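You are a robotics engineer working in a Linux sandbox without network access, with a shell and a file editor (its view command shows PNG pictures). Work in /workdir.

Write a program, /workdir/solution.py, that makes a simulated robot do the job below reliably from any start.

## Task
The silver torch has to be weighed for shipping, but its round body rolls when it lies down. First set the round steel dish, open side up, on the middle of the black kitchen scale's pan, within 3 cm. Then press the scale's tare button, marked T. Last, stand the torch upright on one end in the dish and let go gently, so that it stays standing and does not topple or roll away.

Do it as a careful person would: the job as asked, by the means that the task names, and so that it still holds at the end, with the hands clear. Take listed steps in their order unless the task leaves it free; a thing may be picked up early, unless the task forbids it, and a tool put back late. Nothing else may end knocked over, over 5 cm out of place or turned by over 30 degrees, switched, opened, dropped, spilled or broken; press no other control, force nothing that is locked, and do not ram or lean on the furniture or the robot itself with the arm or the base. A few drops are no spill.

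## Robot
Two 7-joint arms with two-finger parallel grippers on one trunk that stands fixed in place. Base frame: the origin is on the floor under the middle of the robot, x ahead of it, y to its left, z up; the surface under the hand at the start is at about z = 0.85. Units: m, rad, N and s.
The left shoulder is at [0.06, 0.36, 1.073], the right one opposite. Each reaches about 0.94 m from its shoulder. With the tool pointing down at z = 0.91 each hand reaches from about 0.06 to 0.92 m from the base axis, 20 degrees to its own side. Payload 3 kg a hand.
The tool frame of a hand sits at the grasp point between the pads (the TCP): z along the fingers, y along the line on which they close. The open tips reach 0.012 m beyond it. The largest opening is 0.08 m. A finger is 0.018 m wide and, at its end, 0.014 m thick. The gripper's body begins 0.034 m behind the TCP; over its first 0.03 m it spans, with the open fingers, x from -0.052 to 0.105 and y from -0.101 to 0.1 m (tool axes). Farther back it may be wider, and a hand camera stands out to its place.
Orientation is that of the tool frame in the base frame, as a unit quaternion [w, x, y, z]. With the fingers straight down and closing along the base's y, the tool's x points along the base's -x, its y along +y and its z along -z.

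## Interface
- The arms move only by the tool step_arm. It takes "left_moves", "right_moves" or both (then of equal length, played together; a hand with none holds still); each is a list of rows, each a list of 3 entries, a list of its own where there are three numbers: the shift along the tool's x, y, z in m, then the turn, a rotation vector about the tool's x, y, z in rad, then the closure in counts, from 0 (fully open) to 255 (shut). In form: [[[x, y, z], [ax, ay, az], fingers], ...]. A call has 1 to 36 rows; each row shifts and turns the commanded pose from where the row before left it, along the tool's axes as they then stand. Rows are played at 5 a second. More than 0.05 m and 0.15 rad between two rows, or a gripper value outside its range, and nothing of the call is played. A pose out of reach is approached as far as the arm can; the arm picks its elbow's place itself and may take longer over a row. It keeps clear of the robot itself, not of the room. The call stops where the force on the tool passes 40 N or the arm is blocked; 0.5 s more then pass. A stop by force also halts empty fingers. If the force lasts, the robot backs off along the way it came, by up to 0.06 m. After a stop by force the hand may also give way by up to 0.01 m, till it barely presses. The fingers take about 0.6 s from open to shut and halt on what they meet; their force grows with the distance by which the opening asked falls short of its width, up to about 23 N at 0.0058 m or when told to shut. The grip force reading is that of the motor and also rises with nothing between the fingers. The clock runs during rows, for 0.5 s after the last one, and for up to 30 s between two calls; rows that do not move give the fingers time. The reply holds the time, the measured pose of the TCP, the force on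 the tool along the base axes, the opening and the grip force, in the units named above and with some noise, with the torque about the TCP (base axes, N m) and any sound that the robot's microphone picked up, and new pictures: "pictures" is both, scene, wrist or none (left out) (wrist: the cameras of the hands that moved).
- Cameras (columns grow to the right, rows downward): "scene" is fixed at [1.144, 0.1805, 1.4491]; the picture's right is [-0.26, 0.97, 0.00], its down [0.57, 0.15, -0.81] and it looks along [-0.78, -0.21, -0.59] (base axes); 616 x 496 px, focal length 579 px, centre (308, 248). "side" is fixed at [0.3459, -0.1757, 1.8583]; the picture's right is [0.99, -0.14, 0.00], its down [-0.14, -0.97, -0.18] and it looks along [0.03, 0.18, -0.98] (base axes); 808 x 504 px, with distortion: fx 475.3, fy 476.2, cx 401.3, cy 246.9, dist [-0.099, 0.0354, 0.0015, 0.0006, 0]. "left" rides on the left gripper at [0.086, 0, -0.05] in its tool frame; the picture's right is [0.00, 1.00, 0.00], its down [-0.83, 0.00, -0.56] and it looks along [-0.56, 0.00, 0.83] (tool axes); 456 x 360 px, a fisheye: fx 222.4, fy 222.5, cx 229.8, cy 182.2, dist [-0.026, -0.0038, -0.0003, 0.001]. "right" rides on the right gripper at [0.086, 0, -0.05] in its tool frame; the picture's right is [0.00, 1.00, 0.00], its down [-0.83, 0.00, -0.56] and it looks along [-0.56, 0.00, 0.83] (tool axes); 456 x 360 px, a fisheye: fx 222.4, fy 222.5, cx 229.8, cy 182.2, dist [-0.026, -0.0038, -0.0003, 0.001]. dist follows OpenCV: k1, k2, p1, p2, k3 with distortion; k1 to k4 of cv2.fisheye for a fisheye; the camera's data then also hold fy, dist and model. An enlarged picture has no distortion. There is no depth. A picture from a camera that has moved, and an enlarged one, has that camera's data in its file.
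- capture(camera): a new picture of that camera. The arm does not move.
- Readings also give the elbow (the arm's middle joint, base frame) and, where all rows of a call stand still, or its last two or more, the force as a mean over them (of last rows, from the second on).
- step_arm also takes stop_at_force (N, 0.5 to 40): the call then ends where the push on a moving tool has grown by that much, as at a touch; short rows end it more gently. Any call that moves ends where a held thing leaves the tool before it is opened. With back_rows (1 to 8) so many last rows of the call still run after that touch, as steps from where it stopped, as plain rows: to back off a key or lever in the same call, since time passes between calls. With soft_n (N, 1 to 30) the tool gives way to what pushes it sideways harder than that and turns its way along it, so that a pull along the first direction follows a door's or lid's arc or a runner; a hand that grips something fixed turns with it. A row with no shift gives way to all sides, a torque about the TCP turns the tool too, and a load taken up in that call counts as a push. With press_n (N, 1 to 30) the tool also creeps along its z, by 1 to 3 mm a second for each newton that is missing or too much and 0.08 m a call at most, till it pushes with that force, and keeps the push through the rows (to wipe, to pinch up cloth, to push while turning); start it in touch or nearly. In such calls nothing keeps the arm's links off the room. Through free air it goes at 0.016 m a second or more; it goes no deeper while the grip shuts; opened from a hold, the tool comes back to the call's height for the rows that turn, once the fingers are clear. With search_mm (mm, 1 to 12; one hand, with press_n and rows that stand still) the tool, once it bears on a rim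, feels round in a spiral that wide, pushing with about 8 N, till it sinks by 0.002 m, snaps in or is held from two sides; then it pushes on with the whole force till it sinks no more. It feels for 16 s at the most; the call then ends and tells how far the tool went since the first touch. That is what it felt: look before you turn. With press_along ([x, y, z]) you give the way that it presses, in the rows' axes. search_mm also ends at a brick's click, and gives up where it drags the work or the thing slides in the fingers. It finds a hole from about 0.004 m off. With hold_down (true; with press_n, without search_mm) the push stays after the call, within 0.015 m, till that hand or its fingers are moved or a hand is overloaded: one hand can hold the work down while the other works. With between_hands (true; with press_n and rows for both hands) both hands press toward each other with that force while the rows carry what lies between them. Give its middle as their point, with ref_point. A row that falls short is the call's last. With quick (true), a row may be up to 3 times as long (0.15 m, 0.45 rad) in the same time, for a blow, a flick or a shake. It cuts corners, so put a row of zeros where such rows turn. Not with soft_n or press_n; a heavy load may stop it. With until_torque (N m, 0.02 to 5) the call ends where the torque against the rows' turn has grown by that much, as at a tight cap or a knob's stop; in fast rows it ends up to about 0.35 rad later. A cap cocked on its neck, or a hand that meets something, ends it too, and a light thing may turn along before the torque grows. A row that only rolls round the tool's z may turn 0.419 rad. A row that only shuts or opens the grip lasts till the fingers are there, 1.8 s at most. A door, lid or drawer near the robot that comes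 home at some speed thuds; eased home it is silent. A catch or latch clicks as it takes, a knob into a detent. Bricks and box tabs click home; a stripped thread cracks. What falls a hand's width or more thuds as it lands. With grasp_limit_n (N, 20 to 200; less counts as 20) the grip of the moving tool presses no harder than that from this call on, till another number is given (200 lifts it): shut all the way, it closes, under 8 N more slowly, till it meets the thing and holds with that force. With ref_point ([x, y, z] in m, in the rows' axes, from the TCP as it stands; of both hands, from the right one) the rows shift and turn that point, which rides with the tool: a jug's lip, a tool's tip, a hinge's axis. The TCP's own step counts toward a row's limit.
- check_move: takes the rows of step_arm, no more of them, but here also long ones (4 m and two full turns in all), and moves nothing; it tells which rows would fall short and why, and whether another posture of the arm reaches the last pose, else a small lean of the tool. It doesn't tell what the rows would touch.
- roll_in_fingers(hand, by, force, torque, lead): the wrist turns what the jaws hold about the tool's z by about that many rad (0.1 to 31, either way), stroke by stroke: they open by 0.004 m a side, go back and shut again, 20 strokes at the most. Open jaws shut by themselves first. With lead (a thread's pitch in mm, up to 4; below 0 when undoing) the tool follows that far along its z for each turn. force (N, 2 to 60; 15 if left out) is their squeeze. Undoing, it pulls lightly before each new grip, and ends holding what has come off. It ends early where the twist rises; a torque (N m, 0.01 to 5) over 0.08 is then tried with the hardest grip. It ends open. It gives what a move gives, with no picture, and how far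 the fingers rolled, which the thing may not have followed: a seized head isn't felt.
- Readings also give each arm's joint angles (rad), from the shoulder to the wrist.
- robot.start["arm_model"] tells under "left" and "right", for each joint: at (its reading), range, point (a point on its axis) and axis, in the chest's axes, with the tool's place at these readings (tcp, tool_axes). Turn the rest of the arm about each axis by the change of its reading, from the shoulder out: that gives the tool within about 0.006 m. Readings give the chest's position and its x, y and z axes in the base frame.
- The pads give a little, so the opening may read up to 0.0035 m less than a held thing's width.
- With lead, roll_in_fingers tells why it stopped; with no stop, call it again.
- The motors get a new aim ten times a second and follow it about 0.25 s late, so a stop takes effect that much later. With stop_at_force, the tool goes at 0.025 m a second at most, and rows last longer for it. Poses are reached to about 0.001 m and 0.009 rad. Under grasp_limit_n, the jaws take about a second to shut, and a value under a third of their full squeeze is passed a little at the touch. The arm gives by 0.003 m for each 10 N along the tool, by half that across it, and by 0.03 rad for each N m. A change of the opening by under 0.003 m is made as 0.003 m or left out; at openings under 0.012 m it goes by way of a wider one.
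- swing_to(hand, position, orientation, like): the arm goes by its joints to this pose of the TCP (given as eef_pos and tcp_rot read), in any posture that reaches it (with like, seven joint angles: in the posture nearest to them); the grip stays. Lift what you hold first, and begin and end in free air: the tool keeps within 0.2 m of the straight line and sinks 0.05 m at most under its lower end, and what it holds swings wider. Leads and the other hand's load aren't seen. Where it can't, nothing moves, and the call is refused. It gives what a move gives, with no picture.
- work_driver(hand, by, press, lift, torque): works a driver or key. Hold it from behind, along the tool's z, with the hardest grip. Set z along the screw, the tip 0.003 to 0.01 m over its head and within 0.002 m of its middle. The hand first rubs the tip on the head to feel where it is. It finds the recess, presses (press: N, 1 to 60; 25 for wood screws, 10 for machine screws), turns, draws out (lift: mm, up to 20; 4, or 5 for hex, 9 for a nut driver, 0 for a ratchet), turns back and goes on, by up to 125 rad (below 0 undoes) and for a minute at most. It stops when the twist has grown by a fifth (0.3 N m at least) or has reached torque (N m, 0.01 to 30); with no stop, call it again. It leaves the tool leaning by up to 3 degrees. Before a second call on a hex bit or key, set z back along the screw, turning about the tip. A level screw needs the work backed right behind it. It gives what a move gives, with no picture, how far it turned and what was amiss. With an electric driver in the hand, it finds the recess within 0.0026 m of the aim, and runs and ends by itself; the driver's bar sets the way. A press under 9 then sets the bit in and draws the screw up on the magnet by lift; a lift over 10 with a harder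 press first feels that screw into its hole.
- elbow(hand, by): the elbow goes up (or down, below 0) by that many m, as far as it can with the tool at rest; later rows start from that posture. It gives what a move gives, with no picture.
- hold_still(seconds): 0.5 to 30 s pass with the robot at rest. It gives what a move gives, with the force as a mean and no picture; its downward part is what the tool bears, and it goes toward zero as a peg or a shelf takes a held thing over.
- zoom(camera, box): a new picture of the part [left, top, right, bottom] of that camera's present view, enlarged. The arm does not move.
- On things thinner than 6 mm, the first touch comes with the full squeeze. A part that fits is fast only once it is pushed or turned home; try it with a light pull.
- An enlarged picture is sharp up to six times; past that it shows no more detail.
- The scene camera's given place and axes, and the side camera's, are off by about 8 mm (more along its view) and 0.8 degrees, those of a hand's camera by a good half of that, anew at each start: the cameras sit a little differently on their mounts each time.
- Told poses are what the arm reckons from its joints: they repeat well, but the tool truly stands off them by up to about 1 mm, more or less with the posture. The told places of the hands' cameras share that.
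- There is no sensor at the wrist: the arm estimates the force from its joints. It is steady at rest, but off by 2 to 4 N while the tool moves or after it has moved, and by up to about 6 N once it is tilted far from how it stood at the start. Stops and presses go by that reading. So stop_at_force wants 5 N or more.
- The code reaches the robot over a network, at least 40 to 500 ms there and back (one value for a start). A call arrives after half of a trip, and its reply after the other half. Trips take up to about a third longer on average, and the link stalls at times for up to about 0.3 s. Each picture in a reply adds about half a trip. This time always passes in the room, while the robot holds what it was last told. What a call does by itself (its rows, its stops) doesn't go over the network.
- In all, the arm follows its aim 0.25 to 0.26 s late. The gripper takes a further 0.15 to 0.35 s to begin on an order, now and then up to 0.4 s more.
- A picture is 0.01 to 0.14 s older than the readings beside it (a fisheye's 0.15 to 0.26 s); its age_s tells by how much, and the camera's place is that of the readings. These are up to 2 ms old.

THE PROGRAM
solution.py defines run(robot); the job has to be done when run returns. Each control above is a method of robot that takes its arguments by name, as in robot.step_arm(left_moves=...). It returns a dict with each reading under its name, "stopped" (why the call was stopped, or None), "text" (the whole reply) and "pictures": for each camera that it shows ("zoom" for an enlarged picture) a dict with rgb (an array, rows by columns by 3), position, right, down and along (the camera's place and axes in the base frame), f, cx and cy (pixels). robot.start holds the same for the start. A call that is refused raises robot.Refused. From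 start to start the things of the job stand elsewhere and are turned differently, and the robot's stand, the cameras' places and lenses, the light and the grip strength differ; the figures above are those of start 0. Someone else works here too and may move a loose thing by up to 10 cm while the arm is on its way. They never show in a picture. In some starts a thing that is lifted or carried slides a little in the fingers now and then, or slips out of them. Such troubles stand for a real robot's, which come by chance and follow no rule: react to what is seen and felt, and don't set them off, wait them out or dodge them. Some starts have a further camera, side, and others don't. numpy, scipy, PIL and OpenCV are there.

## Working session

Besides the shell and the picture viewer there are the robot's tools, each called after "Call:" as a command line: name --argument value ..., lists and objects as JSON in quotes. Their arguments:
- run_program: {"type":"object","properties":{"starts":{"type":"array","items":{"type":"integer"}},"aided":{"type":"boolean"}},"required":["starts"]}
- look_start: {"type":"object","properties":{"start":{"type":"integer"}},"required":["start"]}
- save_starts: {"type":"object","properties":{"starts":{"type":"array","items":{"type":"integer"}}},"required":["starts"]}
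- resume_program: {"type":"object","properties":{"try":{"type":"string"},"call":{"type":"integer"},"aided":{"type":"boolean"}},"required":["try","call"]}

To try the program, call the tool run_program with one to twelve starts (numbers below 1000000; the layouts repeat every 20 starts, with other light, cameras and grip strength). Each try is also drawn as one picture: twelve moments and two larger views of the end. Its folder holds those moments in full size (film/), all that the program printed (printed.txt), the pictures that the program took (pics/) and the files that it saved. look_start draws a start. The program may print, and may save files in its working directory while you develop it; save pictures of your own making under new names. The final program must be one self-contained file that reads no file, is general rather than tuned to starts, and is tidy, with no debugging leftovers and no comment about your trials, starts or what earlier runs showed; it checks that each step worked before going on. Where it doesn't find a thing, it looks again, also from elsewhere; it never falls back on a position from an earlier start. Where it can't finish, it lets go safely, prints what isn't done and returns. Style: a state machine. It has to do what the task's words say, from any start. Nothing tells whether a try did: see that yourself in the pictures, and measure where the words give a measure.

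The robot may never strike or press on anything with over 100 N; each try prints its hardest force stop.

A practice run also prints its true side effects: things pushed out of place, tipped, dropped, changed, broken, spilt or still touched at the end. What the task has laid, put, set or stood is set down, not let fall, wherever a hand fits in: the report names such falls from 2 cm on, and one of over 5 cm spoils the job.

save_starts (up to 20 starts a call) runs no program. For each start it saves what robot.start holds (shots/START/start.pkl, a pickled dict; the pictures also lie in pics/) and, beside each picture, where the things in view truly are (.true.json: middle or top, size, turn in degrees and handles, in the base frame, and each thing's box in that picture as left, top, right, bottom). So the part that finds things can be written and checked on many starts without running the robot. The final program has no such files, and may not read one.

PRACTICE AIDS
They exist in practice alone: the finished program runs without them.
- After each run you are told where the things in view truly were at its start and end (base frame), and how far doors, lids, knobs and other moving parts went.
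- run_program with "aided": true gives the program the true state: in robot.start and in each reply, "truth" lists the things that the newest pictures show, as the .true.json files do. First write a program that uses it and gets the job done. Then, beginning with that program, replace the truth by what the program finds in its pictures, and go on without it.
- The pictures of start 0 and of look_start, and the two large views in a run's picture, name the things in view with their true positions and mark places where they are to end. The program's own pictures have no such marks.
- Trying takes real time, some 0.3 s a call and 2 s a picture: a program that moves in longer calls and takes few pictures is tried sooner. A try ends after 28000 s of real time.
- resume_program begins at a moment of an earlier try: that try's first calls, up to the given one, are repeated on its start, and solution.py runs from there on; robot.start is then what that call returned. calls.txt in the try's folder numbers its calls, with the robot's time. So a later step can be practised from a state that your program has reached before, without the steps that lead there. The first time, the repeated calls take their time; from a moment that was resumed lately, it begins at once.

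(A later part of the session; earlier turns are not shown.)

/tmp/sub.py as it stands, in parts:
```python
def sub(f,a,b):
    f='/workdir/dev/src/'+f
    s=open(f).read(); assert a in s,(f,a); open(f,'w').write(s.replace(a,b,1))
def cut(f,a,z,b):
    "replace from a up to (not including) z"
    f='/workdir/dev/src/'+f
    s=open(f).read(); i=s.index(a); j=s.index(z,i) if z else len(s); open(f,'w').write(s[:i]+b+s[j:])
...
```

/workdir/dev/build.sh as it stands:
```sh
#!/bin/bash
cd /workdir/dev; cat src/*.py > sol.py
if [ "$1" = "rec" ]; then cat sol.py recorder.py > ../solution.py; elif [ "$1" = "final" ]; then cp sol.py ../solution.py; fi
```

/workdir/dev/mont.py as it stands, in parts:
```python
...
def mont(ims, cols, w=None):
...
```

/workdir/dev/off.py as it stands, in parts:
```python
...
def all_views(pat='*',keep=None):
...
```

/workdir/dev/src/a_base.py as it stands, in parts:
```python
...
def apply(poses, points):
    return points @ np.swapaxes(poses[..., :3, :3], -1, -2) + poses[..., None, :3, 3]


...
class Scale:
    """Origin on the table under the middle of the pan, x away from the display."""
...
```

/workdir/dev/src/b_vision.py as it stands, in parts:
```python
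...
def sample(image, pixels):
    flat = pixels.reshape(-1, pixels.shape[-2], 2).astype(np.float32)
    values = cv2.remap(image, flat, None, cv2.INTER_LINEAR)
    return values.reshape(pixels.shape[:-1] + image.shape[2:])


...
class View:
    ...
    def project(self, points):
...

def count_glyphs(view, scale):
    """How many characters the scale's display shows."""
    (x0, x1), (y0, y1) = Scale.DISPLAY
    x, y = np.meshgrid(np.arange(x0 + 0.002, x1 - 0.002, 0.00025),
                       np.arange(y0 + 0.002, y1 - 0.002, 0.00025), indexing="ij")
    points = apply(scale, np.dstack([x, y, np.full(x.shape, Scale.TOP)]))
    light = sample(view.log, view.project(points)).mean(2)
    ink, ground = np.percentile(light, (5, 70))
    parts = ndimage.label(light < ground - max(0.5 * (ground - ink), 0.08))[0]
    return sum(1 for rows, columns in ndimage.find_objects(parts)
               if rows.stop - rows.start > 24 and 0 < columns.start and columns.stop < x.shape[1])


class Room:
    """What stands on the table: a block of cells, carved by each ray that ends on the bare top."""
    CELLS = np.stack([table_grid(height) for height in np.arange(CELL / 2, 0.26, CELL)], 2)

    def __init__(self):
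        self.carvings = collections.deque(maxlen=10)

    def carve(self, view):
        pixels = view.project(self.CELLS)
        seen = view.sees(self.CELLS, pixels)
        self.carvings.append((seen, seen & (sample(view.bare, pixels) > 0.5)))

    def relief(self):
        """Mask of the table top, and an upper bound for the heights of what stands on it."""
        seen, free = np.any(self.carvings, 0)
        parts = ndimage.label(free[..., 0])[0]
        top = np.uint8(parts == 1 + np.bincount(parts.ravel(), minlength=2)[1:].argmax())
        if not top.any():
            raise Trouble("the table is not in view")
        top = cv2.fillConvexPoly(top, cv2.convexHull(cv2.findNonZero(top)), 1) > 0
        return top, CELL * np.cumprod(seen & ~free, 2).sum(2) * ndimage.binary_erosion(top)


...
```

```bash
cd /workdir/dev; cat src/c_arm.py src/d_hand.py src/e_plan.py
```

```text
# ---------------------------------------------------------------------------- the arms

class ArmModel:
    """Kinematics of one arm, and its shape as balls (x, y, z, radius)."""
    HAND = np.array([(0, y, z, radius) for y in np.linspace(-0.078, 0.078, 7)
                     for z, radius in ((-0.056, 0.023), (-0.08, 0.028))]
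                    + [(0.086, 0, -0.054, 0.022), (0.05, 0, -0.085, 0.018),
                       (-0.036, 0, -0.052, 0.021), (0, 0, -0.13, 0.047), (0, 0.06, -0.125, 0.03),
                       (0, -0.06, -0.125, 0.03), (0, 0, -0.19, 0.05), (0, 0, -0.245, 0.05)])

    def __init__(self, start, side):
        model = start["arm_model"][side]
        chest = pose(start["chest position"])
        chest[:3, :3] = np.transpose(start["chest axes"])
        tool = pose(model["tcp"], Rotation.from_matrix(np.transpose(model["tool_axes"])).as_rotvec())
        self.sign = 1 if side == "left" else -1
        self.zero = np.array(model["at"])
        self.low, self.high = np.transpose(model["range"])
        self.tool = chest @ tool
        points = apply(chest, np.array(model["point"]))
        axes = np.array(model["axis"]) @ chest[:3, :3].T
        axes /= np.linalg.norm(axes, axis=1, keepdims=True)
        self.lines = np.stack([np.c_[points, np.ones(7)], np.c_[axes, np.zeros(7)]], 2)
        self.twists = np.zeros((7, 4, 4))
        self.twists[:, :3, :3] = np.cross(np.eye(3), axes[:, None])
        self.twists[:, :3, 3] = np.cross(points, axes)

    def forward(self, joints):
        """For rows of joint angles: the tool's poses, and a point and the axis of each joint."""
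        angles = (joints - self.zero)[..., None, None]
        links = (np.eye(4) + np.sin(angles) * self.twists
                 + (1 - np.cos(angles)) * (self.twists @ self.twists))
        for j in range(1, 7):
            links[:, j] = links[:, j - 1] @ links[:, j]
        lines = links[..., :3, :] @ self.lines
        return links[:, 6] @ self.tool, lines[..., 0], lines[..., 1]

    def approach(self, joints, goals, rounds):
        """Move the joints as little as possible to the goals, as the robot's controller does."""
        for _ in range(rounds):
            tool, points, axes = self.forward(joints)
            error = np.concatenate([place_of(goals) - place_of(tool),
                                    0.3 * rotvec(goals @ inverse(tool))], 1)
            rates = np.concatenate([np.cross(axes, place_of(tool)[:, None] - points), 0.3 * axes], 2)
            gram = rates.transpose(0, 2, 1) @ rates + 1e-4 * np.eye(6)
            step = (rates @ np.linalg.solve(gram, error[..., None]))[..., 0]
            step /= np.maximum(1, np.abs(step).max(1, keepdims=True) / 0.5)
            joints = np.clip(joints + step, self.low, self.high)
        return joints, np.linalg.norm(error, axis=1)

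    def balls(self, joints, opening):
        """The arm as balls for rows of joint angles; the last four are the fingers."""
        tool, points, axes = self.forward(joints)
        shoulder, elbow, wrist = points[:, 1], points[:, 3], points[:, 5]
        back = axes[:, 4] * np.sign(np.sum(axes[:, 4] * (elbow - wrist), 1, keepdims=True))
        lobe = -self.sign * axes[:, 5]
        links = [(shoulder, 0.1), ((shoulder + points[:, 2]) / 2, 0.08), (points[:, 2], 0.085),
                 (elbow, 0.1), (wrist + 0.32 * back, 0.075), (wrist + 0.23 * back, 0.062),
                 (wrist + 0.15 * back + 0.06 * lobe, 0.045),
                 (wrist + 0.08 * back + 0.085 * lobe, 0.04),
                 (wrist + 0.08 * lobe, 0.052), (wrist, 0.058)]
        fingers = [(0, side * (opening / 2 + y), z, radius) for side in (-1, 1)
                   for y, z, radius in ((0.016, -0.02, 0.013), (0.006, 0.002, 0.011))]
        hand = np.vstack([self.HAND, fingers])
        centres = np.concatenate([np.stack([link[0] for link in links], 1),
                                  apply(tool, hand[:, :3])], 1)
        radii = np.concatenate([[link[1] for link in links], hand[:, 3]])
        return np.dstack([centres, np.broadcast_to(radii, centres.shape[:2])])


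class Hand:
    """One arm with its gripper: its latest readings and its moves."""

    def __init__(self, robot, side):
        self.robot, self.side = robot, side
        self.model = ArmModel(robot.start, side)
        self.closure = 0
        self.trail = []                   # the poses passed since the fingers last moved
        self.mount = (0, np.eye(4))       # match and correction of the camera's mount
        self._note(robot.start)

    def _note(self, reply):
        w, x, y, z = reply[f"{self.side}_tcp_rot"]
        self.pose = pose(reply[f"{self.side}_eef_pos"], Rotation.from_quat((x, y, z, w)).as_rotvec())
        self.joints = np.array(reply[f"{self.side}_joint angles"])
        self.width = reply[f"{self.side}_width"]
        return reply

    def _play(self, steps, **options):
        rows = [[place_of(step).tolist(), rotvec(step).tolist(), self.closure] for step in steps]
        return self._note(self.robot.step_arm(**{f"{self.side}_moves": rows}, **options))

    def _follow(self, goals, stride, **options):
        path = [self.pose]
        for goal in goals:
            step = inverse(path[-1]) @ goal
            count = max(np.linalg.norm(place_of(step)) / stride, np.linalg.norm(rotvec(step)) / 0.14)
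            path += list(between(path[-1], goal, int(count) + 1))
        steps = inverse(np.array(path[:-1])) @ path[1:]
        for first in range(0, len(steps), 36):
            reply = self._play(steps[first:first + 36], **options)
            if reply["stopped"]:
                break
        self.trail += path[:np.abs(path - self.pose).sum((1, 2)).argmin() + 1]
        return reply

    def _check_arrival(self, goal, reply):
        error = inverse(goal) @ self.pose
        if reply["stopped"]:
            raise Trouble(reply["stopped"])
        if np.linalg.norm(place_of(error)) > 0.012 or np.linalg.norm(rotvec(error)) > 0.08:
            raise Trouble(f"the {self.side} hand fell short of its goal")

    def move(self, *goals, stride=0.04, **options):
        """Go through the poses in straight lines."""
        self._check_arrival(goals[-1], self._follow(goals, stride, **options))

    def swing(self, goal, joints):
        """Go to a pose by the joints, so as to arrive in a chosen posture."""
        x, y, z, w = Rotation.from_rotvec(rotvec(goal)).as_quat().tolist()
        reply = self.robot.swing_to(hand=self.side, position=place_of(goal).tolist(),
                                    orientation=[w, x, y, z], like=joints.tolist())
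        self._check_arrival(goal, self._note(reply))

    def touch_down(self, depth, stride):
        """Sink slowly till the hand or its load meets something; returns the robot's reply."""
        reply = self._follow([shift(z=-depth) @ self.pose], stride, stop_at_force=5)
        if "as much as was asked" not in (reply["stopped"] or ""):
            raise Trouble(reply["stopped"] or "nothing was felt where a touch was due")
        return reply

    def grip(self, opening):
        """Set the opening between the fingers; 0 squeezes what lies between them."""
        closure = int(round(255 * (1 - opening / 0.08)))
        if closure != self.closure:
            self.closure, self.trail = closure, []
            self._play([pose()])

    def posture(self, goal):
        """Joint angles for a pose, like those that the arm had at first."""
        return self.model.approach(self.model.zero[None], goal[None], 20)[0][0]

    def withdraw(self):
        """Back out of whatever lies between the fingers, and rise above the things."""
        if self.pose[2, 3] < CRUISE - 0.1:
            self._follow([self.pose @ HOVER], 0.03)
        if self.pose[2, 3] < CRUISE - 0.01:
            self._follow([at_height(self.pose, CRUISE + 0.06)], 0.04)

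    def go_to(self, goal):
        """Take the empty hand to a high pose, and open it."""
        self.withdraw()
        if np.abs(self.posture(goal) - self.joints).max() > 0.15:
            self.swing(goal, self.posture(goal))
        self.grip(0.08)

    def station(self, x, y, z):
        """A pose on the hand's own side of the robot."""
        return shift(x, y * self.model.sign, z) @ DOWN

    def balls(self):
        return self.model.balls(self.joints[None], self.width)[0]


# ---------------------------------------------------------------------------- planning
# A family of routes is a function that turns rows of numbers between -1 and 1 into the grips (the
# tool's pose in the thing's frame) and the ways (the thing's poses) of as many routes.

Plan = collections.namedtuple("Plan", "cost hand joints grip way")


def level_carry(start, goal, rise, numbers):
    """Ways that keep a thing upright: up, round a detour and down from rise above the goal."""
    lift, detour, yaw = numbers
    height = max(start[2, 3] + 0.03, goal[2, 3] + rise) + 0.08 * np.maximum(lift, 0)
    a, b = place_of(start), place_of(goal)
    aside = np.cross(b - a, (0, 0, 0.5))
    facing = turn(z=heading(start[:3, 0]) + np.multiply.outer([0.5, 1], yaw))
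    middle = pose((a + b) / 2 + detour[:, None] * aside) @ facing[0]
    return [at_height(start, height), at_height(middle, height),
            at_height(pose(b) @ facing[1], height), shift(z=rise) @ pose(b) @ facing[1]]


def dish_routes(start, goal):
    """The dish is pinched by its sloping wall, anywhere round it and either way round."""
    def family(numbers):
        where, flipped = numbers[:2]
        grips = (turn(z=np.pi * where) @ shift(y=0.066, z=0.031) @ turn(x=-Dish.WALL_SLOPE) @ DOWN
                 @ turn(z=np.pi * (flipped > 0)))
        return grips, level_carry(start, goal, 0.025, numbers[2:5])
    return family


def standing_torch_routes(start, goal):
    """A torch that stands on its head is taken from above by its tail."""
    def family(numbers):
        grips = turn(z=np.pi * numbers[0]) @ shift(z=Torch.HALF - 0.018) @ DOWN
        return grips, level_carry(start, goal, 0.05, numbers[1:4])
    return family


def lying_torch_routes(start, goal):
    """A lying torch is taken across its barrel, turned low over the table, and upended there."""
    def family(numbers):
        along, lift, bearing, radius, facing, way_round = numbers[:6]
        grips = (shift(x=-0.001, z=0.015 + 0.015 * np.maximum(along, 0)) @ turn(y=-np.pi / 2)
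                 @ turn(x=np.pi) @ turn(y=-0.14))
        height = start[2, 3] + 0.04 + 0.08 * np.maximum(lift, 0)
        bearing = heading(-place_of(goal)) + 1.2 * bearing
        stage = pose(place_of(goal)) @ turn(z=bearing) @ shift(x=0.23 + 0.06 * radius)
        a, b = place_of(start), place_of(stage)
        tail, facing = heading(start[:3, 2]), 2.0 * facing
        swivel = (facing - tail) % (2 * np.pi) - 2 * np.pi * (way_round > 0)
        way = [at_height(start, height)]
        way += [at_height(pose(a + min(1.5 * share, 1) * (b - a)), height)
                @ turn(z=tail + share * swivel) @ turn(y=np.pi / 2) for share in (1 / 3, 2 / 3, 1)]
        above = shift(z=0.05) @ pose(place_of(goal)) @ turn(z=facing)
        upright = np.maximum(height + 0.09, above[:, 2, 3])
        return grips, way + [at_height(pose(b) @ turn(z=facing), upright), above]
    return family


def button_routes(numbers):
    """The button is pressed straight down, with the hand turned any way."""
    return shift(*Scale.BUTTON) @ turn(z=np.pi * numbers[0]) @ shift(z=0.012) @ DOWN, []


def excess(values, limit):
    """Cost of falling below a limit: 0 above it, 1 at zero, growing on below."""
    return (np.maximum(limit - values, 0) / limit) ** 2


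def rehearse(hand, thing, start, goal, grips, way, posture, obstacles):
    """Play routes on the arm's model; returns their costs and the postures that they begin in."""
    model, taken = hand.model, start @ grips
    route = [at_height(taken @ HOVER, CRUISE), taken @ HOVER, taken] + [step @ grips for step in way]
    if way:
        route.append(at_height(way[-1], goal[2, 3]) @ grips)
        route += [route[-1] @ HOVER, at_height(route[-1] @ HOVER, CRUISE)]
    seeds = np.tile(model.zero, (len(grips), 1))
    seeds[:, [0, 2, 6]] += np.column_stack([posture[0], -posture[0], 3 * posture[1]])
    first = joints = model.approach(np.clip(seeds, model.low, model.high), route[0], 16)[0]

    def crowding(balls):
        return excess(obstacles.gaps(balls), 0.025).sum(1)

    swing = np.linspace(hand.joints, first, 5)
    cost = 0.3 * np.abs(first - hand.joints).sum(1) + sum(crowding(model.balls(q, 0.08)) for q in swing[1:])
    for leg, (a, b) in enumerate(itertools.pairwise(route)):
        carrying = 2 <= leg < len(route) - 3
        for tool in between(a, b, 5):
            before, (joints, error) = joints, model.approach(joints, tool, 3)
            change = np.abs(joints - before)
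            margins = np.minimum(joints - model.low, model.high - joints)
            cost += (1000 * np.maximum(error - 0.003, 0) + 0.2 * change.sum(1)
                     + (change.max(1) / 0.6) ** 4 + 3 * excess(margins, 0.2).sum(1)
                     + crowding(model.balls(joints, 0.02 if carrying else thing.OPENING)))
            if carrying:
                held = tool @ inverse(grips)
                cost += (crowding(placed(held, thing.BALLS)) + 3 * (held[:, 2, 3] - TABLE)
                         + excess(obstacles.edge_distance(place_of(held)), 0.12))
    return cost + 100 * np.linalg.norm(place_of(grips), axis=1), first


def best_plan(hand, thing, start, goal, family, obstacles):
    """The cheapest route of a family: found by trying many, and then varying the best ones."""
    random = np.random.default_rng(0)
    numbers = random.uniform(-1, 1, (8, 500))
    for spread in (0.25, 0.15, 0.07, 0):
        grips, way = family(numbers[2:])
        cost, joints = rehearse(hand, thing, start, goal, grips, way, numbers[:2], obstacles)
        order = np.argsort(cost)
        varied = np.tile(numbers[:, order[:12]], 12)
        varied[:, 12:] += spread * random.normal(size=varied[:, 12:].shape)
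        numbers = np.clip(varied, -1, 1)
    best = order[0]
    return Plan(cost[best], hand, joints[best], grips[best], [step[best] for step in way])
```

```bash
cd /workdir/dev; cat src/f_sight.py; cat /tmp/g.py; cat /tmp/sub.py
```

```text
# ---------------------------------------------------------------------------- finding the things

def spun_like(thing, place, other):
    """A round thing looks the same however it is spun about its axis: spin it to match other."""
    if thing is Scale:
        return place
    return place @ turn(z=heading((inverse(place) @ other)[:3, 0]))


class Sight:
    """Takes pictures with the hand cameras and keeps track of where the things are."""
    FLAT = (0.005, 0.005, 0, 0, 0, 0.06)              # spreads for refine()
    FREE = (0.005, 0.005, 0.006, 0.08, 0.08, 0.06)
    CERTAIN = 0.1                                     # so far over SURE, a match ends the search

    def __init__(self, robot, hands):
        self.robot, self.hands = robot, hands
        self.room, self.places = Room(), {}
        for hand in hands:
            self._wide_view(hand, robot.start["pictures"][hand.side])

    def _view(self, hand, picture):
        balls = np.vstack([each.balls() for each in self.hands])
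        return View(picture, balls, hand.pose @ hand.mount[1] @ inverse(hand.pose))

    def _wide_view(self, hand, picture):
        if hand.width > 0.079:
            hand.mount = max(hand.mount, mount_correction(picture, hand.pose), key=lambda m: m[0])
        view = self._view(hand, picture)
        self.room.carve(view)
        return view

    def look(self, hand):
        return self._wide_view(hand, self.robot.capture(camera=hand.side)["pictures"][hand.side])

    def enlarge(self, views, point, radius):
        """An enlarged picture round a point, from the hand that sees it best. views: by hand."""
        ring = point + circle(radius, 0, Dish.ROUND)[0][None]

        def merit(hand):
            view = views[hand]
            return view.sees(ring, view.project(ring)).mean() / np.linalg.norm(point - view.eye)

        hand = max(views, key=merit)
        view = views[hand]
        half = np.clip(radius * view.camera["f"] / np.linalg.norm(point - view.eye), 25, 150)
        centre = np.clip(view.project(point), half, np.array(view.rgb.shape[1::-1]) - half)
        box = [int(value) for value in (*(centre - half), *(centre + half))]
        return self._view(hand, self.robot.zoom(camera=hand.side, box=box)["pictures"]["zoom"])

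    def _spots(self, thing, views, near=None, radius=None):
        """Points on the table, scale or dish at which the thing might rest."""
        grid = table_grid()
        if near is None:
            pixels = [view.project(grid) for view in views]
            bare = np.any([view.sees(grid, at) & (sample(view.bare, at) > 0.5)
                           for view, at in zip(views, pixels)], 0)
            top = self.room.relief()[0]
            taken = ndimage.binary_dilation(~bare & top, iterations=7)
            spots = grid[ndimage.binary_erosion(taken, iterations=5, border_value=1) & top]
        else:
            spots = grid[np.linalg.norm(grid[..., :2] - place_of(near)[:2], axis=-1) < radius]
        if thing is not Scale:
            spots[Scale.covers(self.places[Scale], spots), 2] += Scale.TOP
        if thing is Torch:
            dish = place_of(self.places[Dish])
            inside = np.linalg.norm(spots[:, :2] - dish[:2], axis=1) < Dish.FLOOR_RADIUS
            spots[inside, 2] = dish[2] + Dish.FLOOR
        return pose(spots)

    def _search(self, thing, views, spots, attitudes, spread, count=4, apart=(0.5, 0.025)):
        return search(thing, np.concatenate(spots[:, None] @ attitudes), views, spread, count, apart)

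    def _best_fit(self, thing, views, near, radius):
        """The best match and pose of the thing round a pose: at rest, or else propped up."""
        spots = self._spots(thing, views, near, radius)
        score, place = self._search(thing, views, spots, thing.RESTING, self.FLAT)[0]
        print("fit", thing.NAME, round(score, 2), np.round(place_of(place), 3), round(lean(place), 2))
        if score < thing.SURE + self.CERTAIN and thing.PROPPED is not None:
            fits = [refine(thing, start, views, self.FREE) for start in (place, near)]
            fits += self._search(thing, views, spots, thing.PROPPED, self.FREE, 2)
            loose = max(fits, key=lambda fit: fit[0])
            print("loose", thing.NAME, round(loose[0], 2), np.round(place_of(loose[1]), 3), round(lean(loose[1]), 2))
            if loose[0] > max(score, thing.SURE) + 0.08:
                return loose
        return score, place

    def _accept(self, thing, score, place):
        if score < thing.SURE:
            raise Trouble(f"the {thing.NAME} was not found")
        self.places[thing] = place

    def _candidates(self, thing, views):
        """Where the thing was last, and then the likeliest places on the whole table."""
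        if thing in self.places:
            yield self.places[thing]
        spots = self._spots(thing, views)
        for _, place in self._search(thing, views, spots, thing.RESTING, self.FLAT, 6, (3, 0.06)):
            yield place

    def find(self, thing, views):
        """Search the table, and judge each candidate in an enlarged picture. views: by hand."""
        fits = []
        for place in self._candidates(thing, list(views.values())):
            enlarged = self.enlarge(views, place_of(place), 0.14)
            fits.append(self._best_fit(thing, [enlarged], place, 0.06))
            if fits[-1][0] > thing.SURE + self.CERTAIN:
                break
        self._accept(thing, *max(fits, key=lambda fit: fit[0]))

    def track(self, thing, hand, radius):
        """See from close by where exactly the thing is now."""
        before = self.places[thing]
        score, place = self._best_fit(thing, [self.look(hand)], before, radius)
        self._accept(thing, score, spun_like(thing, place, before))

    def grip_on(self, shape, hand, grip):
        """The hand's grip on what it holds, which may have slid or swung in the fingers."""
        expected, views = hand.pose @ inverse(grip), [self.look(hand)]
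        score, seen = refine(shape, expected, views, shape.PLAY, hand.pose)
        print("held", round(score, 2), round(float(match(shape, expected, views)), 2), place_of(inverse(hand.pose) @ seen).round(4), rotvec(inverse(hand.pose) @ seen @ grip).round(2))
        if score > max(shape.SURE, match(shape, expected, views) + 0.1):
            return inverse(seen) @ hand.pose
        return grip
import sys; sys.path.insert(0,'/workdir/dev')
from off import *
ims=[]
for n,k,v,tp in all_views('010_start4[78]',lambda n,k,e,tp:k=='zoom'):
    if Scale not in tp: continue
    c=apply(tp[Scale],np.array([[-0.104,0,0.018]])); 
    if np.linalg.norm(v.project(c)-228)<70 and v.camera['f']/np.linalg.norm(c-v.eye)>3000:
        s,p=refine(Scale,tp[Scale],[v],(0.002,0.002,0,0,0,0.005))
        (x0, x1), (y0, y1) = Scale.DISPLAY
        x, y = np.meshgrid(np.arange(x0 - 0.004, x1 + 0.004, 0.00025), np.arange(y0 - 0.004, y1 + 0.004, 0.00025), indexing="ij")
        im=sample(v.rgb,v.project(apply(p, np.dstack([x, y, np.full(x.shape, Scale.TOP)]))))[::-1,::-1,::-1].copy()
        cv2.rectangle(im,(24,24),(im.shape[1]-24,im.shape[0]-24),(0,0,255))
        cv2.putText(im,'%s %d %.2f'%(n[9:],count_glyphs(v,p),s),(2,14),0,0.5,(0,255,255)); ims.append(im)
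cv2.imwrite('/tmp/x.png',mont(ims,4))
def sub(f,a,b):
    f='/workdir/dev/src/'+f
    s=open(f).read(); assert a in s,(f,a); open(f,'w').write(s.replace(a,b,1))
def cut(f,a,z,b):
    "replace from a up to (not including) z"
    f='/workdir/dev/src/'+f
    s=open(f).read(); i=s.index(a); j=s.index(z,i) if z else len(s); open(f,'w').write(s[:i]+b+s[j:])
A='a_base.py'; B='b_vision.py'; C='c_arm.py'; D='d_hand.py'; P='e_plan.py'; F='f_sight.py'; G='g_job.py'
```

```bash
cd /workdir/dev; cat src/g_job.py; cat recorder.py
```

```text
# ---------------------------------------------------------------------------- the job

Task = collections.namedtuple("Task", "thing goal family held")


class Job:
    """The state machine. Each state is a method that returns the next state."""
    LOOKOUTS = ((0.40, 0.25, 1.17), (0.52, 0.17, 1.19), (0.36, 0.38, 1.16), (0.64, 0.30, 1.2))
    PARKING = (0.35, 0.5, 1.2)
    MOST_ROUNDS = 22

    def __init__(self, robot):
        self.robot = robot
        self.hands = [Hand(robot, side) for side in ("left", "right")]
        self.sight = Sight(robot, self.hands)
        self.places = self.sight.places
        self.hand = self.hands[0]         # the hand at work
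        self.task = self.plan = None
        self.settled = set()              # the things that a hand has set down at their goals
        self.presses = self.clicks = 0    # of the tare button, since the dish was set down
        self.tared = False
        self.rounds = self.failed_surveys = self.landings = 0

    def run(self):
        state = self.survey
        while state:
            print("--", state.__name__)
            try:
                state = state()
            except (Trouble, self.robot.Refused) as trouble:
                print(f"Setback in {state.__name__}: {trouble}")
                self.rounds += 1
                state = self.recover if self.rounds < self.MOST_ROUNDS else self.give_up

    # ------------------------------------------------------------------------ what is done

    def pan(self):
        return self.places[Scale] @ shift(z=Scale.TOP)

    def dish_done(self):
        return (Dish in self.settled and lean(self.places[Dish]) < 0.15
                and distance(self.places[Dish], self.pan()) < (0.027 if self.tared else 0.018))

    def torch_done(self):
        return (Torch in self.settled and lean(self.places[Torch]) < 0.3
                and distance(self.places[Torch], self.places[Dish]) < Dish.FLOOR_RADIUS - Torch.HEAD)

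    def holding(self):
        if self.task is None or self.task.goal is None or self.hand.closure < 255:
            return False
        least, most = self.task.thing.HELD_WIDTH
        return least < self.hand.width < most

    def check_grip(self):
        """See that the thing is still held, and how; returns its pose."""
        thing = self.task.thing
        if not self.holding():
            raise Trouble(f"the {thing.NAME} has slipped out")
        grip = self.sight.grip_on(self.task.held, self.hand, self.plan.grip)
        self.plan = self.plan._replace(grip=grip)
        self.places[thing] = self.hand.pose @ inverse(grip)
        return self.places[thing]

    # ------------------------------------------------------------------------ states

    def survey(self):
        """Look over the table with both hands; after a failure, from somewhere else."""
        lookout = self.LOOKOUTS[self.failed_surveys % len(self.LOOKOUTS)]
        self.failed_surveys += 1
        for hand in sorted(self.hands, key=lambda each: each is not self.hand):
            hand.go_to(hand.station(*lookout))
        views = {hand: self.sight.look(hand) for hand in self.hands}
        for thing in (Scale, Dish, Torch):
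            self.sight.find(thing, views)
        self.failed_surveys -= 1
        display = apply(self.places[Scale], np.array([[*np.mean(Scale.DISPLAY, 1), Scale.TOP]]))[0]
        glyphs = count_glyphs(self.sight.enlarge(views, display, 0.05), self.places[Scale])
        print("glyphs", glyphs)
        if self.presses and not self.tared:
            self.tared = glyphs == len("0g") or self.clicks > 1
        return self.choose

    def choose(self):
        """Pick the first step that is not done yet."""
        dish, torch = self.places[Dish], self.places[Torch]
        if self.dish_done() and self.tared and self.torch_done():
            return self.finish
        self.rounds += 1
        if self.rounds >= self.MOST_ROUNDS:
            return self.give_up
        in_dish = pose(place_of(dish)) @ shift(z=Dish.FLOOR) @ Torch.STANDING
        if not self.dish_done():
            self.task = Task(Dish, self.pan(), dish_routes(dish, self.pan()), Dish)
        elif not self.tared:
            self.task = Task(Scale, None, button_routes, None)
        elif lean(torch) < 0.4:
            self.task = Task(Torch, in_dish, standing_torch_routes(torch, in_dish), Torch)
        else:
            self.task = Task(Torch, in_dish, lying_torch_routes(torch, in_dish), HeldTorch)
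        return self.approach

    def approach(self):
        """Plan the step for both hands, and bring the better one high over the thing."""
        thing, goal, family, _ = self.task
        start, plans = self.places[thing], []
        for hand, other in (self.hands, self.hands[::-1]):
            parked = other.model.balls(other.posture(other.station(*self.PARKING))[None], 0.08)[0]
            obstacles = Obstacles(self.sight.room, self.places, thing, parked[[1, 3, 5, 9, 10, 22, 27]])
            plans.append((best_plan(hand, thing, start, goal, family, obstacles), other))
        self.plan, other = min(plans, key=lambda entry: entry[0].cost)
        print("plan", [round(p.cost, 1) for p, _ in plans], self.plan.joints.round(1), place_of(self.plan.grip).round(3),
              [(*place_of(w).round(2).tolist(), round(np.degrees(heading(w[:3, 0] + w[:3, 2])))) for w in self.plan.way[-3:]])
        self.hand = hand = self.plan.hand
        other.go_to(other.station(*self.PARKING))
        hand.withdraw()
        hand.swing(at_height(start @ self.plan.grip @ HOVER, CRUISE), self.plan.joints)
        return self.close_in

    def close_in(self):
        """Come down in two stages, and see at each that the thing is where the plan has it."""
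        thing, hand = self.task.thing, self.hand
        planned = self.places[thing]
        for stage, opening, radius in ((HOVER, 0.08, 0.12), (shift(z=-0.045), thing.OPENING, 0.04)):
            hand.grip(opening)
            hand.move(self.places[thing] @ self.plan.grip @ stage)
            self.sight.track(thing, hand, radius)
            change = inverse(planned) @ self.places[thing]
            if np.linalg.norm(place_of(change)) > 0.02 or np.linalg.norm(rotvec(change)) > 0.2:
                print(f"The {thing.NAME} is not where it was seen before.")
                return self.choose
        return self.press if thing is Scale else self.take

    def take(self):
        thing, hand = self.task.thing, self.hand
        grasp = self.places[thing] @ self.plan.grip
        hand.move(grasp @ shift(z=-0.04), grasp, stride=0.005, stop_at_force=8)
        self.settled.discard(thing)
        self.landings = 0
        if thing is Dish:
            self.tared, self.presses, self.clicks = False, 0, 0
        hand.grip(0)
        if not self.holding():
            raise Trouble(f"the fingers missed the {thing.NAME}")
        return self.carry

    def carry(self):
        """Lift the thing and bring it, the right way up, near its goal."""
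        self.hand.move(*[step @ self.plan.grip for step in self.plan.way[:-1]], stride=0.03)
        self.check_grip()
        return self.align

    def align(self):
        """Hold the thing upright over its goal, making up for any sliding in the fingers."""
        for _ in range(3):
            above = self.plan.way[-1]
            self.hand.move(above @ self.plan.grip, stride=0.02)
            error = inverse(above) @ self.check_grip()
            if np.linalg.norm(place_of(error)) < 0.005 and lean(error) < 0.04:
                break
        return self.set_down

    def set_down(self):
        """Lower the thing till it is felt, and seen, to stand on what is to bear it."""
        goal = self.task.goal
        self.hand.touch_down(self.plan.way[-1][2, 3] - goal[2, 3] + 0.014, 0.0015)
        place = self.check_grip()
        print("touch", round(place[2, 3] - goal[2, 3], 4), round(lean(place), 3))
        if abs(place[2, 3] - goal[2, 3]) < 0.008 and lean(place) < 0.08:
            return self.release
        self.landings += 1
        if self.landings > 2:
            raise Trouble(f"the {self.task.thing.NAME} does not come to stand")
        self.hand.move(shift(z=0.03) @ self.hand.pose, stride=0.01)
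        return self.align

    def release(self):
        thing = self.task.thing
        self.hand.grip(thing.OPENING)
        self.settled.add(thing)
        return self.survey

    def press(self):
        """Press the tare button with shut fingers; the next survey reads the display."""
        hand = self.hand
        hand.move(shift(z=0.01) @ self.places[Scale] @ self.plan.grip, stride=0.005, stop_at_force=8)
        reply = hand.touch_down(0.018, 0.001)
        print("press", round(hand.pose[2, 3], 4), "click" in reply["text"])
        self.presses += 1
        self.clicks += "click" in reply["text"]
        return self.survey

    def recover(self):
        """Put back what is still held, free the fingers and look again."""
        self.let_go()
        return self.survey

    def let_go(self):
        hand = self.hand
        if self.holding() and hand.trail:
            low = shift(z=0.02) @ hand.trail[0]
            hand.move(*[step for step in hand.trail[::-1] if step[2, 3] > low[2, 3]], low, stride=0.03)
            hand.touch_down(0.035, 0.0015)
        if self.task and self.task.goal is not None and hand.closure == 255:
            hand.grip(self.task.thing.OPENING)

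    def finish(self):
        print("Done: the dish is on the pan, the scale is tared and the torch stands in the dish.")

    def give_up(self):
        try:
            self.let_go()
            self.hand.withdraw()
        except (Trouble, self.robot.Refused) as trouble:
            print(f"The hand could not be brought clear: {trouble}")
        steps = (("dish on the pan", self.dish_done()), ("tare", self.tared),
                 ("torch standing in the dish", self.torch_done()))
        print("Not done:", ", ".join(name for name, done in steps if not done))


def run(robot):
    Job(robot).run()


# ---- development only: records every call, and keeps the printed detail in a file
import pickle as _pickle, builtins as _b
_lines = []
def print(*a):
    _lines.append('[%d] ' % (len(REC.log) - 1) + ' '.join(str(x) for x in a))
    if str(a[0])[:1].isupper(): _b.print(*a)
class _Rec:
    def __init__(s, robot):
        s._r = robot; s.start = robot.start; s.Refused = robot.Refused; s.log = [('start', {}, robot.start)]
    def __getattr__(s, name):
        f = getattr(s._r, name)
        def g(**kw):
            try: d = f(**kw)
            except s.Refused as e:
                s.log.append((name, kw, {'refused': str(e)})); raise
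            s.log.append((name, kw, d)); return d
        return g
_run = run
def run(robot):
    global REC
    REC = _Rec(robot)
    try: _run(REC)
    finally:
        open('detail.txt', 'w').write('\n'.join(_lines) + '\n')
        for n, kw, d in REC.log:
            for p in (d.get('pictures') or {}).values():
                if 'rgb' in p: p['png'] = cv2.imencode('.png', np.ascontiguousarray(p.pop('rgb')))[1]
        _pickle.dump(REC.log, open('log.pkl', 'wb'))
```

```bash
cd /workdir/dev; cat off.py; ls ../runs | tail -30; python /tmp/g.py
```

```text
import sys, pickle, time; sys.path.insert(0,'/workdir/dev')
from sol import *; from summ import truth; from mont import mont
np.set_printoptions(precision=3,suppress=True,linewidth=160)
def views_of(d,start=None):
    start=start or d
    balls=np.vstack([ArmModel(start,s).balls(np.array([d[s+'_joint angles']]),d[s+'_width'])[0] for s in('left','right')])
    return {k:View(p,balls) for k,p in d['pictures'].items()}
def true_poses(T):
    o={}
    if 'steel parts dish' in T: o[Dish]=shift(*T['steel parts dish']['centre'][:2],T['steel parts dish']['centre'][2]-0.021)
    if 'kitchen scale pan' in T: o[Scale]=shift(*T['kitchen scale pan']['top'][:2],TABLE)@turn(z=np.radians(T['kitchen scale pan']['yaw']+90))
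    if 'torch' in T: o[Torch]=shift(*T['torch']['centre'][:2],TABLE)@turn(z=np.radians(T['torch']['yaw']+180))@Torch.LYING
    return o
def draw(v,things,scale=1,edges=False,mask=True):
    im=v.rgb.copy()
    if mask: im[v.free_range<5]=(im[v.free_range<5]*[0.6,0.6,1]).astype(np.uint8)
    if edges: im[np.hypot(v.edges[...,0],v.edges[...,1])>0.3]=(0,200,0)
    im=cv2.resize(im,None,fx=scale,fy=scale,interpolation=cv2.INTER_CUBIC)
    for th,p in things:
        pts,t,c,_,w=th.outline(apply(inverse(p),v.eye[None])); w=np.broadcast_to(w,(1,len(c)))
        for q,ww in zip(v.project(apply(p,pts.reshape(-1,3))),w[0]):
            if ww: cv2.circle(im,tuple(np.rint((q+.5)*scale-.5).astype(int)),1,(255,0,0),-1)
    return im[:,:,::-1]
def load_log(path):
    """list of (name, kw, reply, balls, truth-so-far)"""
    log=pickle.load(open(path+'/log.pkl','rb')); start=log[0][2]; st={}; T={}; out=[]
    M={s:ArmModel(start,s) for s in('left','right')}
    for n,kw,d in log:
        for p in (d.get('pictures') or {}).values():
            if 'png' in p: p['rgb']=cv2.imdecode(p.pop('png'),1)
        st.update({k:v for k,v in d.items() if k.startswith(('left_','right_'))})
        T=dict(T); T.update({t['name']:t for t in d.get('truth',[])})
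        balls=np.vstack([M[s].balls(np.array([st[s+'_joint angles']]),st[s+'_width'])[0] for s in M])
        out.append((n,kw,d,balls,T))
    return out
def pics_of(path):
    return [(i,k,View(p,b),T) for i,(n,kw,d,b,T) in enumerate(load_log(path)) for k,p in (d.get('pictures') or {}).items()]
def tool_of(log,i,side):
    for n,kw,d,b,T in log[i::-1]:
        if side+'_eef_pos' in d:
            w,x,y,z=d[side+'_tcp_rot']; return pose(d[side+'_eef_pos'],Rotation.from_quat((x,y,z,w)).as_rotvec())
def cal_views(path):
    log=load_log(path); C={}; out=[]
    for i,(nm,kw,d,b,T) in enumerate(log):
        for k,p in (d.get('pictures') or {}).items():
            cam=kw.get('camera') if k=='zoom' else k
            if cam in('left','right'):
                H=tool_of(log,i,cam)
                if cam not in C: C[cam]=mount_correction(p,H)[1]
                out.append((i,k,View(p,b,H@C[cam]@inverse(H)),T))
    return out
def dataset():
    for n,vs,tp in pickle.load(open('/tmp/D.pkl','rb')):
        out=[]
        for cam,eye,axes,free in vs:
            v=View(cam,np.zeros((0,4))); v.eye,v.axes,v.free_range=eye,axes,free; v.bare,v.metal=v._materials()[:2]; out.append(v)
        yield n,out,{k:tp[k.NAME] for k in (Dish,Scale,Torch) if k.NAME in tp}
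def torch_truth(t):
    "exact pose from yaw and tilt; tilt is the head's dip below level, from the pose at rest"
    return shift(*t['centre'])@turn(z=np.radians(t['yaw']+180))@turn(y=np.radians(abs(92.3-t['tilt'])))
def all_views(pat='*',keep=None):
    import glob,os
    for f in sorted(glob.glob('/tmp/V/%s.pkl'%pat)):
        for i,k,cam,eye,axes,free,tp in pickle.load(open(f,'rb')):
            name='%s:%d'%(os.path.basename(f)[:-4],i)
            if keep and not keep(name,k,eye,tp): continue
            cam=dict(cam); cam['rgb']=cv2.imdecode(cam.pop('png'),1)
            v=View(cam,np.zeros((0,4))); v.eye,v.axes,v.free_range=eye,axes,free.astype(np.float32); v.bare,v.metal=v._materials()[:2]
            yield name,k,v,{t:tp[t.NAME] for t in (Dish,Scale,Torch) if t.NAME in tp}
def visible(v,th,p):
    P=apply(p,th.BALLS[:,:3])[None]; return v.sees(P,v.project(P)).mean()
002_start0
003_start0
003_start4
003_start9
004_start11
004_start13
004_start4
005_start14
005_start7
006_start11
007_start21
007_start22
007_start25
007_start28
007_start32
007_start37
008_start41
008_start45
009_start40
009_start42
009_start43
009_start46
010_start44
010_start47
010_start48
010_start49
010_start50
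010_start51
```

View /tmp/x.png

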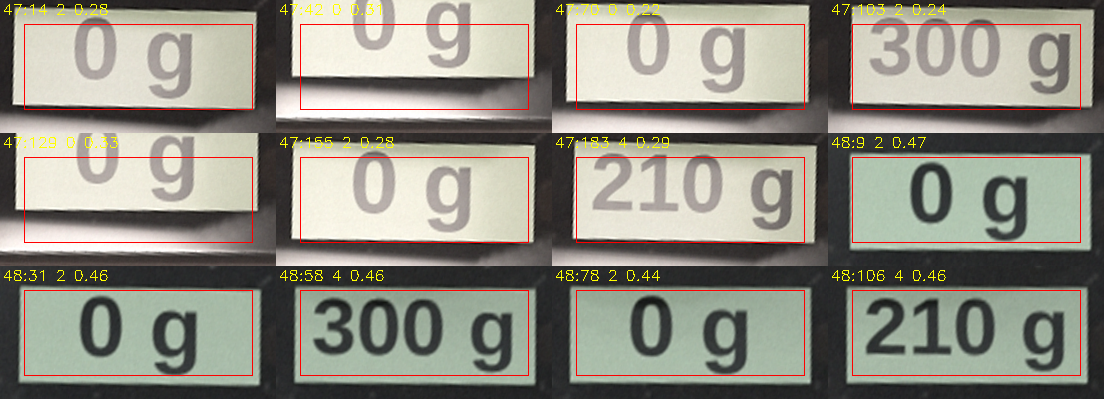

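```bash
cd /workdir/dev; cat > /tmp/e1.py <<'EOF'
from sub import *
cut(B,'def count_glyphs','class Room','''def count_glyphs(view, scale):
    """How many characters the scale's display shows: dark spots of their size, at any threshold."""
    step = 0.00025
    x, y = np.meshgrid(*(np.arange(low - 0.006, high + 0.006, step) for low, high in Scale.DISPLAY),
                       indexing="ij")
    points = apply(scale, np.dstack([x, y, np.full(x.shape, Scale.TOP)]))
    light = cv2.GaussianBlur(sample(view.log, view.project(points)).mean(2), (0, 0), 1.0)
    counts = []
    for level in np.percentile(light, 80) - np.geomspace(0.1, 1.0, 8):
        dark = ndimage.label(np.pad(light < level, 1, constant_values=True))[0]
        sizes = [np.multiply(dark[box].shape, step) for box in ndimage.find_objects(dark)]
        counts.append(sum(0.011 < tall < 0.018 and 0.006 < wide < 0.013 for tall, wide in sizes))
    return max(counts)


''')
EOF
PYTHONPATH=/tmp python /tmp/e1.py; ./build.sh; cat > /tmp/g.py <<'EOF'
import sys; sys.path.insert(0,'/workdir/dev')
from off import *
ims=[]
for n,k,v,tp in all_views(sys.argv[1],lambda n,k,e,tp:k=='zoom'):
    if Scale not in tp: continue
    c=apply(tp[Scale],np.array([[-0.104,0,0.018]])); 
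    if np.linalg.norm(v.project(c)-228)<90 and v.camera['f']/np.linalg.norm(c-v.eye)>3000:
        p=tp[Scale]
        (x0, x1), (y0, y1) = Scale.DISPLAY
        x, y = np.meshgrid(np.arange(x0 - 0.006, x1 + 0.006, 0.0005), np.arange(y0 - 0.006, y1 + 0.006, 0.0005), indexing="ij")
        im=sample(v.rgb,v.project(apply(p, np.dstack([x, y, np.full(x.shape, Scale.TOP)]))))[::-1,::-1,::-1].copy()
        cv2.putText(im,'%s  =%d'%(n[9:],count_glyphs(v,p)),(2,10),0,0.4,(0,255,255)); ims.append(im)
cv2.imwrite('/tmp/x.png',mont(ims,8))
EOF
python /tmp/g.py '0*'
```

```text
(no output)
```

View /tmp/x.png

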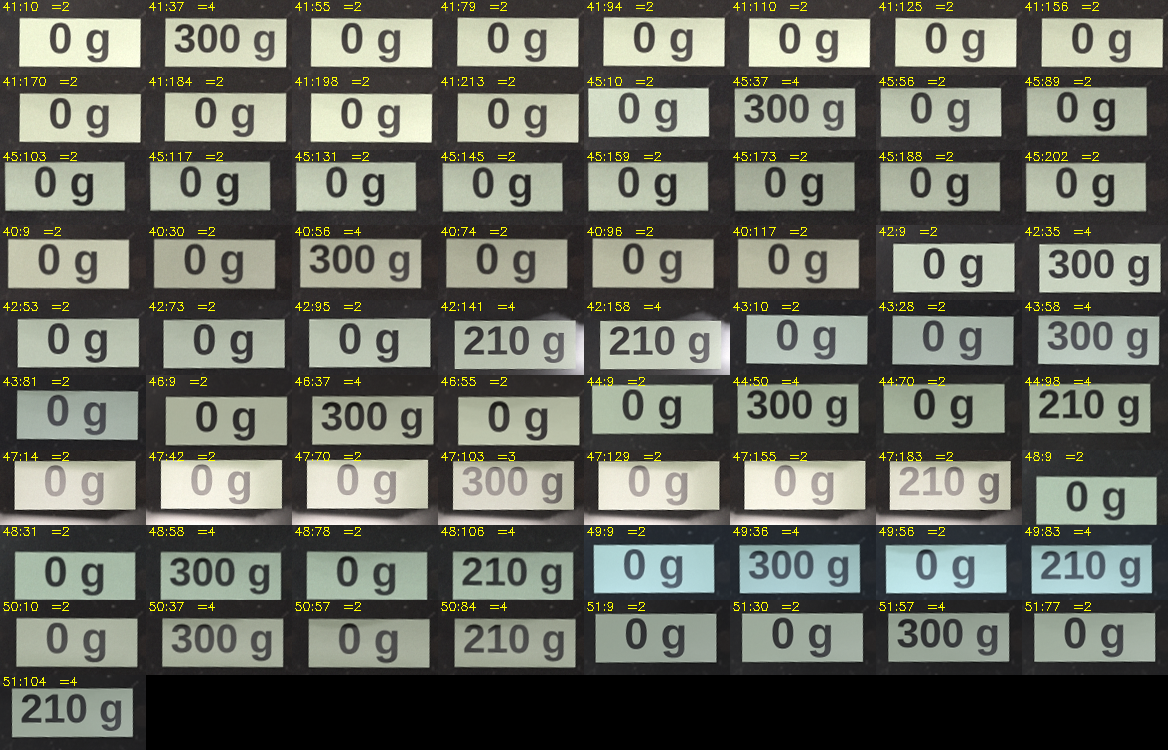

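```bash
cd /workdir/dev; cat > /tmp/e1.py <<'EOF'
from sub import *
cut(B,'    counts = []\n    for level in np.percentile','    return max(counts)','''    ink = cv2.morphologyEx(light, cv2.MORPH_BLACKHAT, np.ones((19, 19)))
    counts = []
    for level in np.geomspace(0.06, 0.6, 8):
        spots = ndimage.label(ink > level)[0]
        sizes = [np.multiply(spots[box].shape, step) for box in ndimage.find_objects(spots)]
        counts.append(sum(0.011 < tall < 0.018 and 0.006 < wide < 0.013 for tall, wide in sizes))
''')
EOF
PYTHONPATH=/tmp python /tmp/e1.py; ./build.sh; python /tmp/g.py '0*'
```

```text
(no output)
```

View /tmp/x.png

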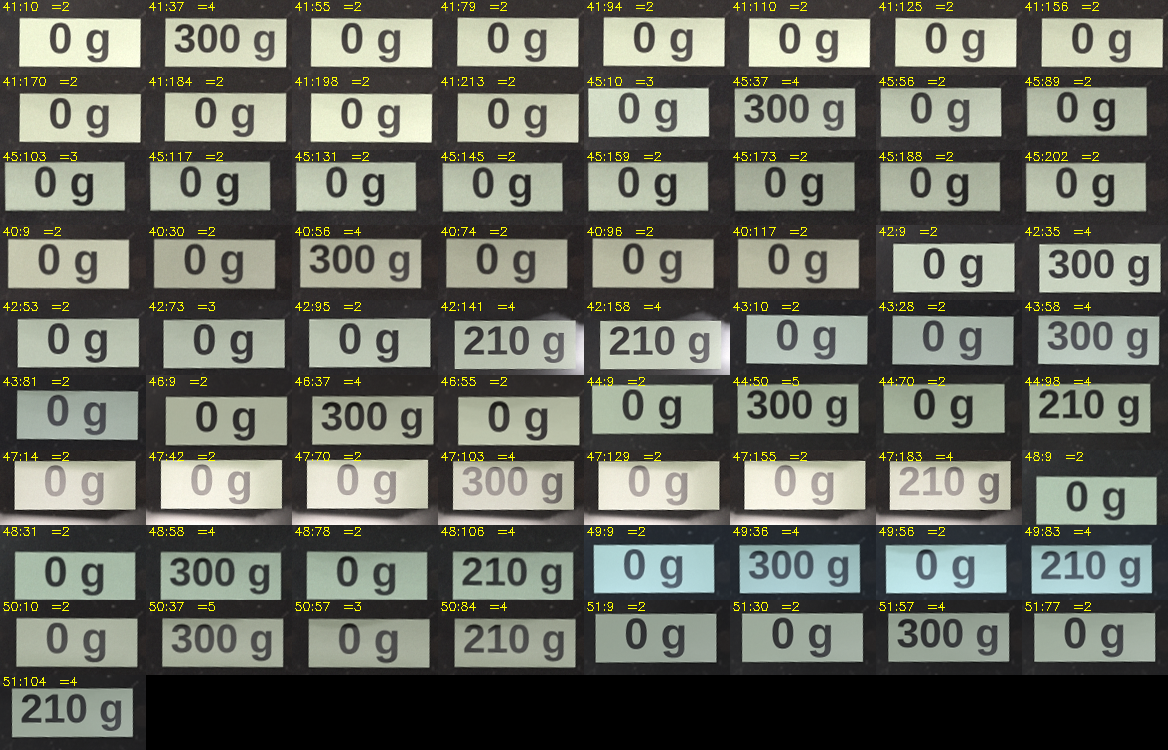

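```bash
cd /workdir/dev; cat > /tmp/e1.py <<'EOF'
from sub import *
sub(B,'''    light = cv2.GaussianBlur(sample(view.log, view.project(points)).mean(2), (0, 0), 1.0)
    ink = cv2.morphologyEx(light, cv2.MORPH_BLACKHAT, np.ones((19, 19)))
''','''    light = cv2.GaussianBlur(sample(view.rgb, view.project(points)).mean(2), (0, 0), 1.0)
    ink = cv2.morphologyEx(light, cv2.MORPH_BLACKHAT, np.ones((19, 19))) / np.percentile(light, 80)
''')
sub(B,'np.geomspace(0.06, 0.6, 8)','np.geomspace(0.06, 0.5, 8)')
EOF
PYTHONPATH=/tmp python /tmp/e1.py; ./build.sh; python /tmp/g.py '0*'
```

```text
(no output)
```

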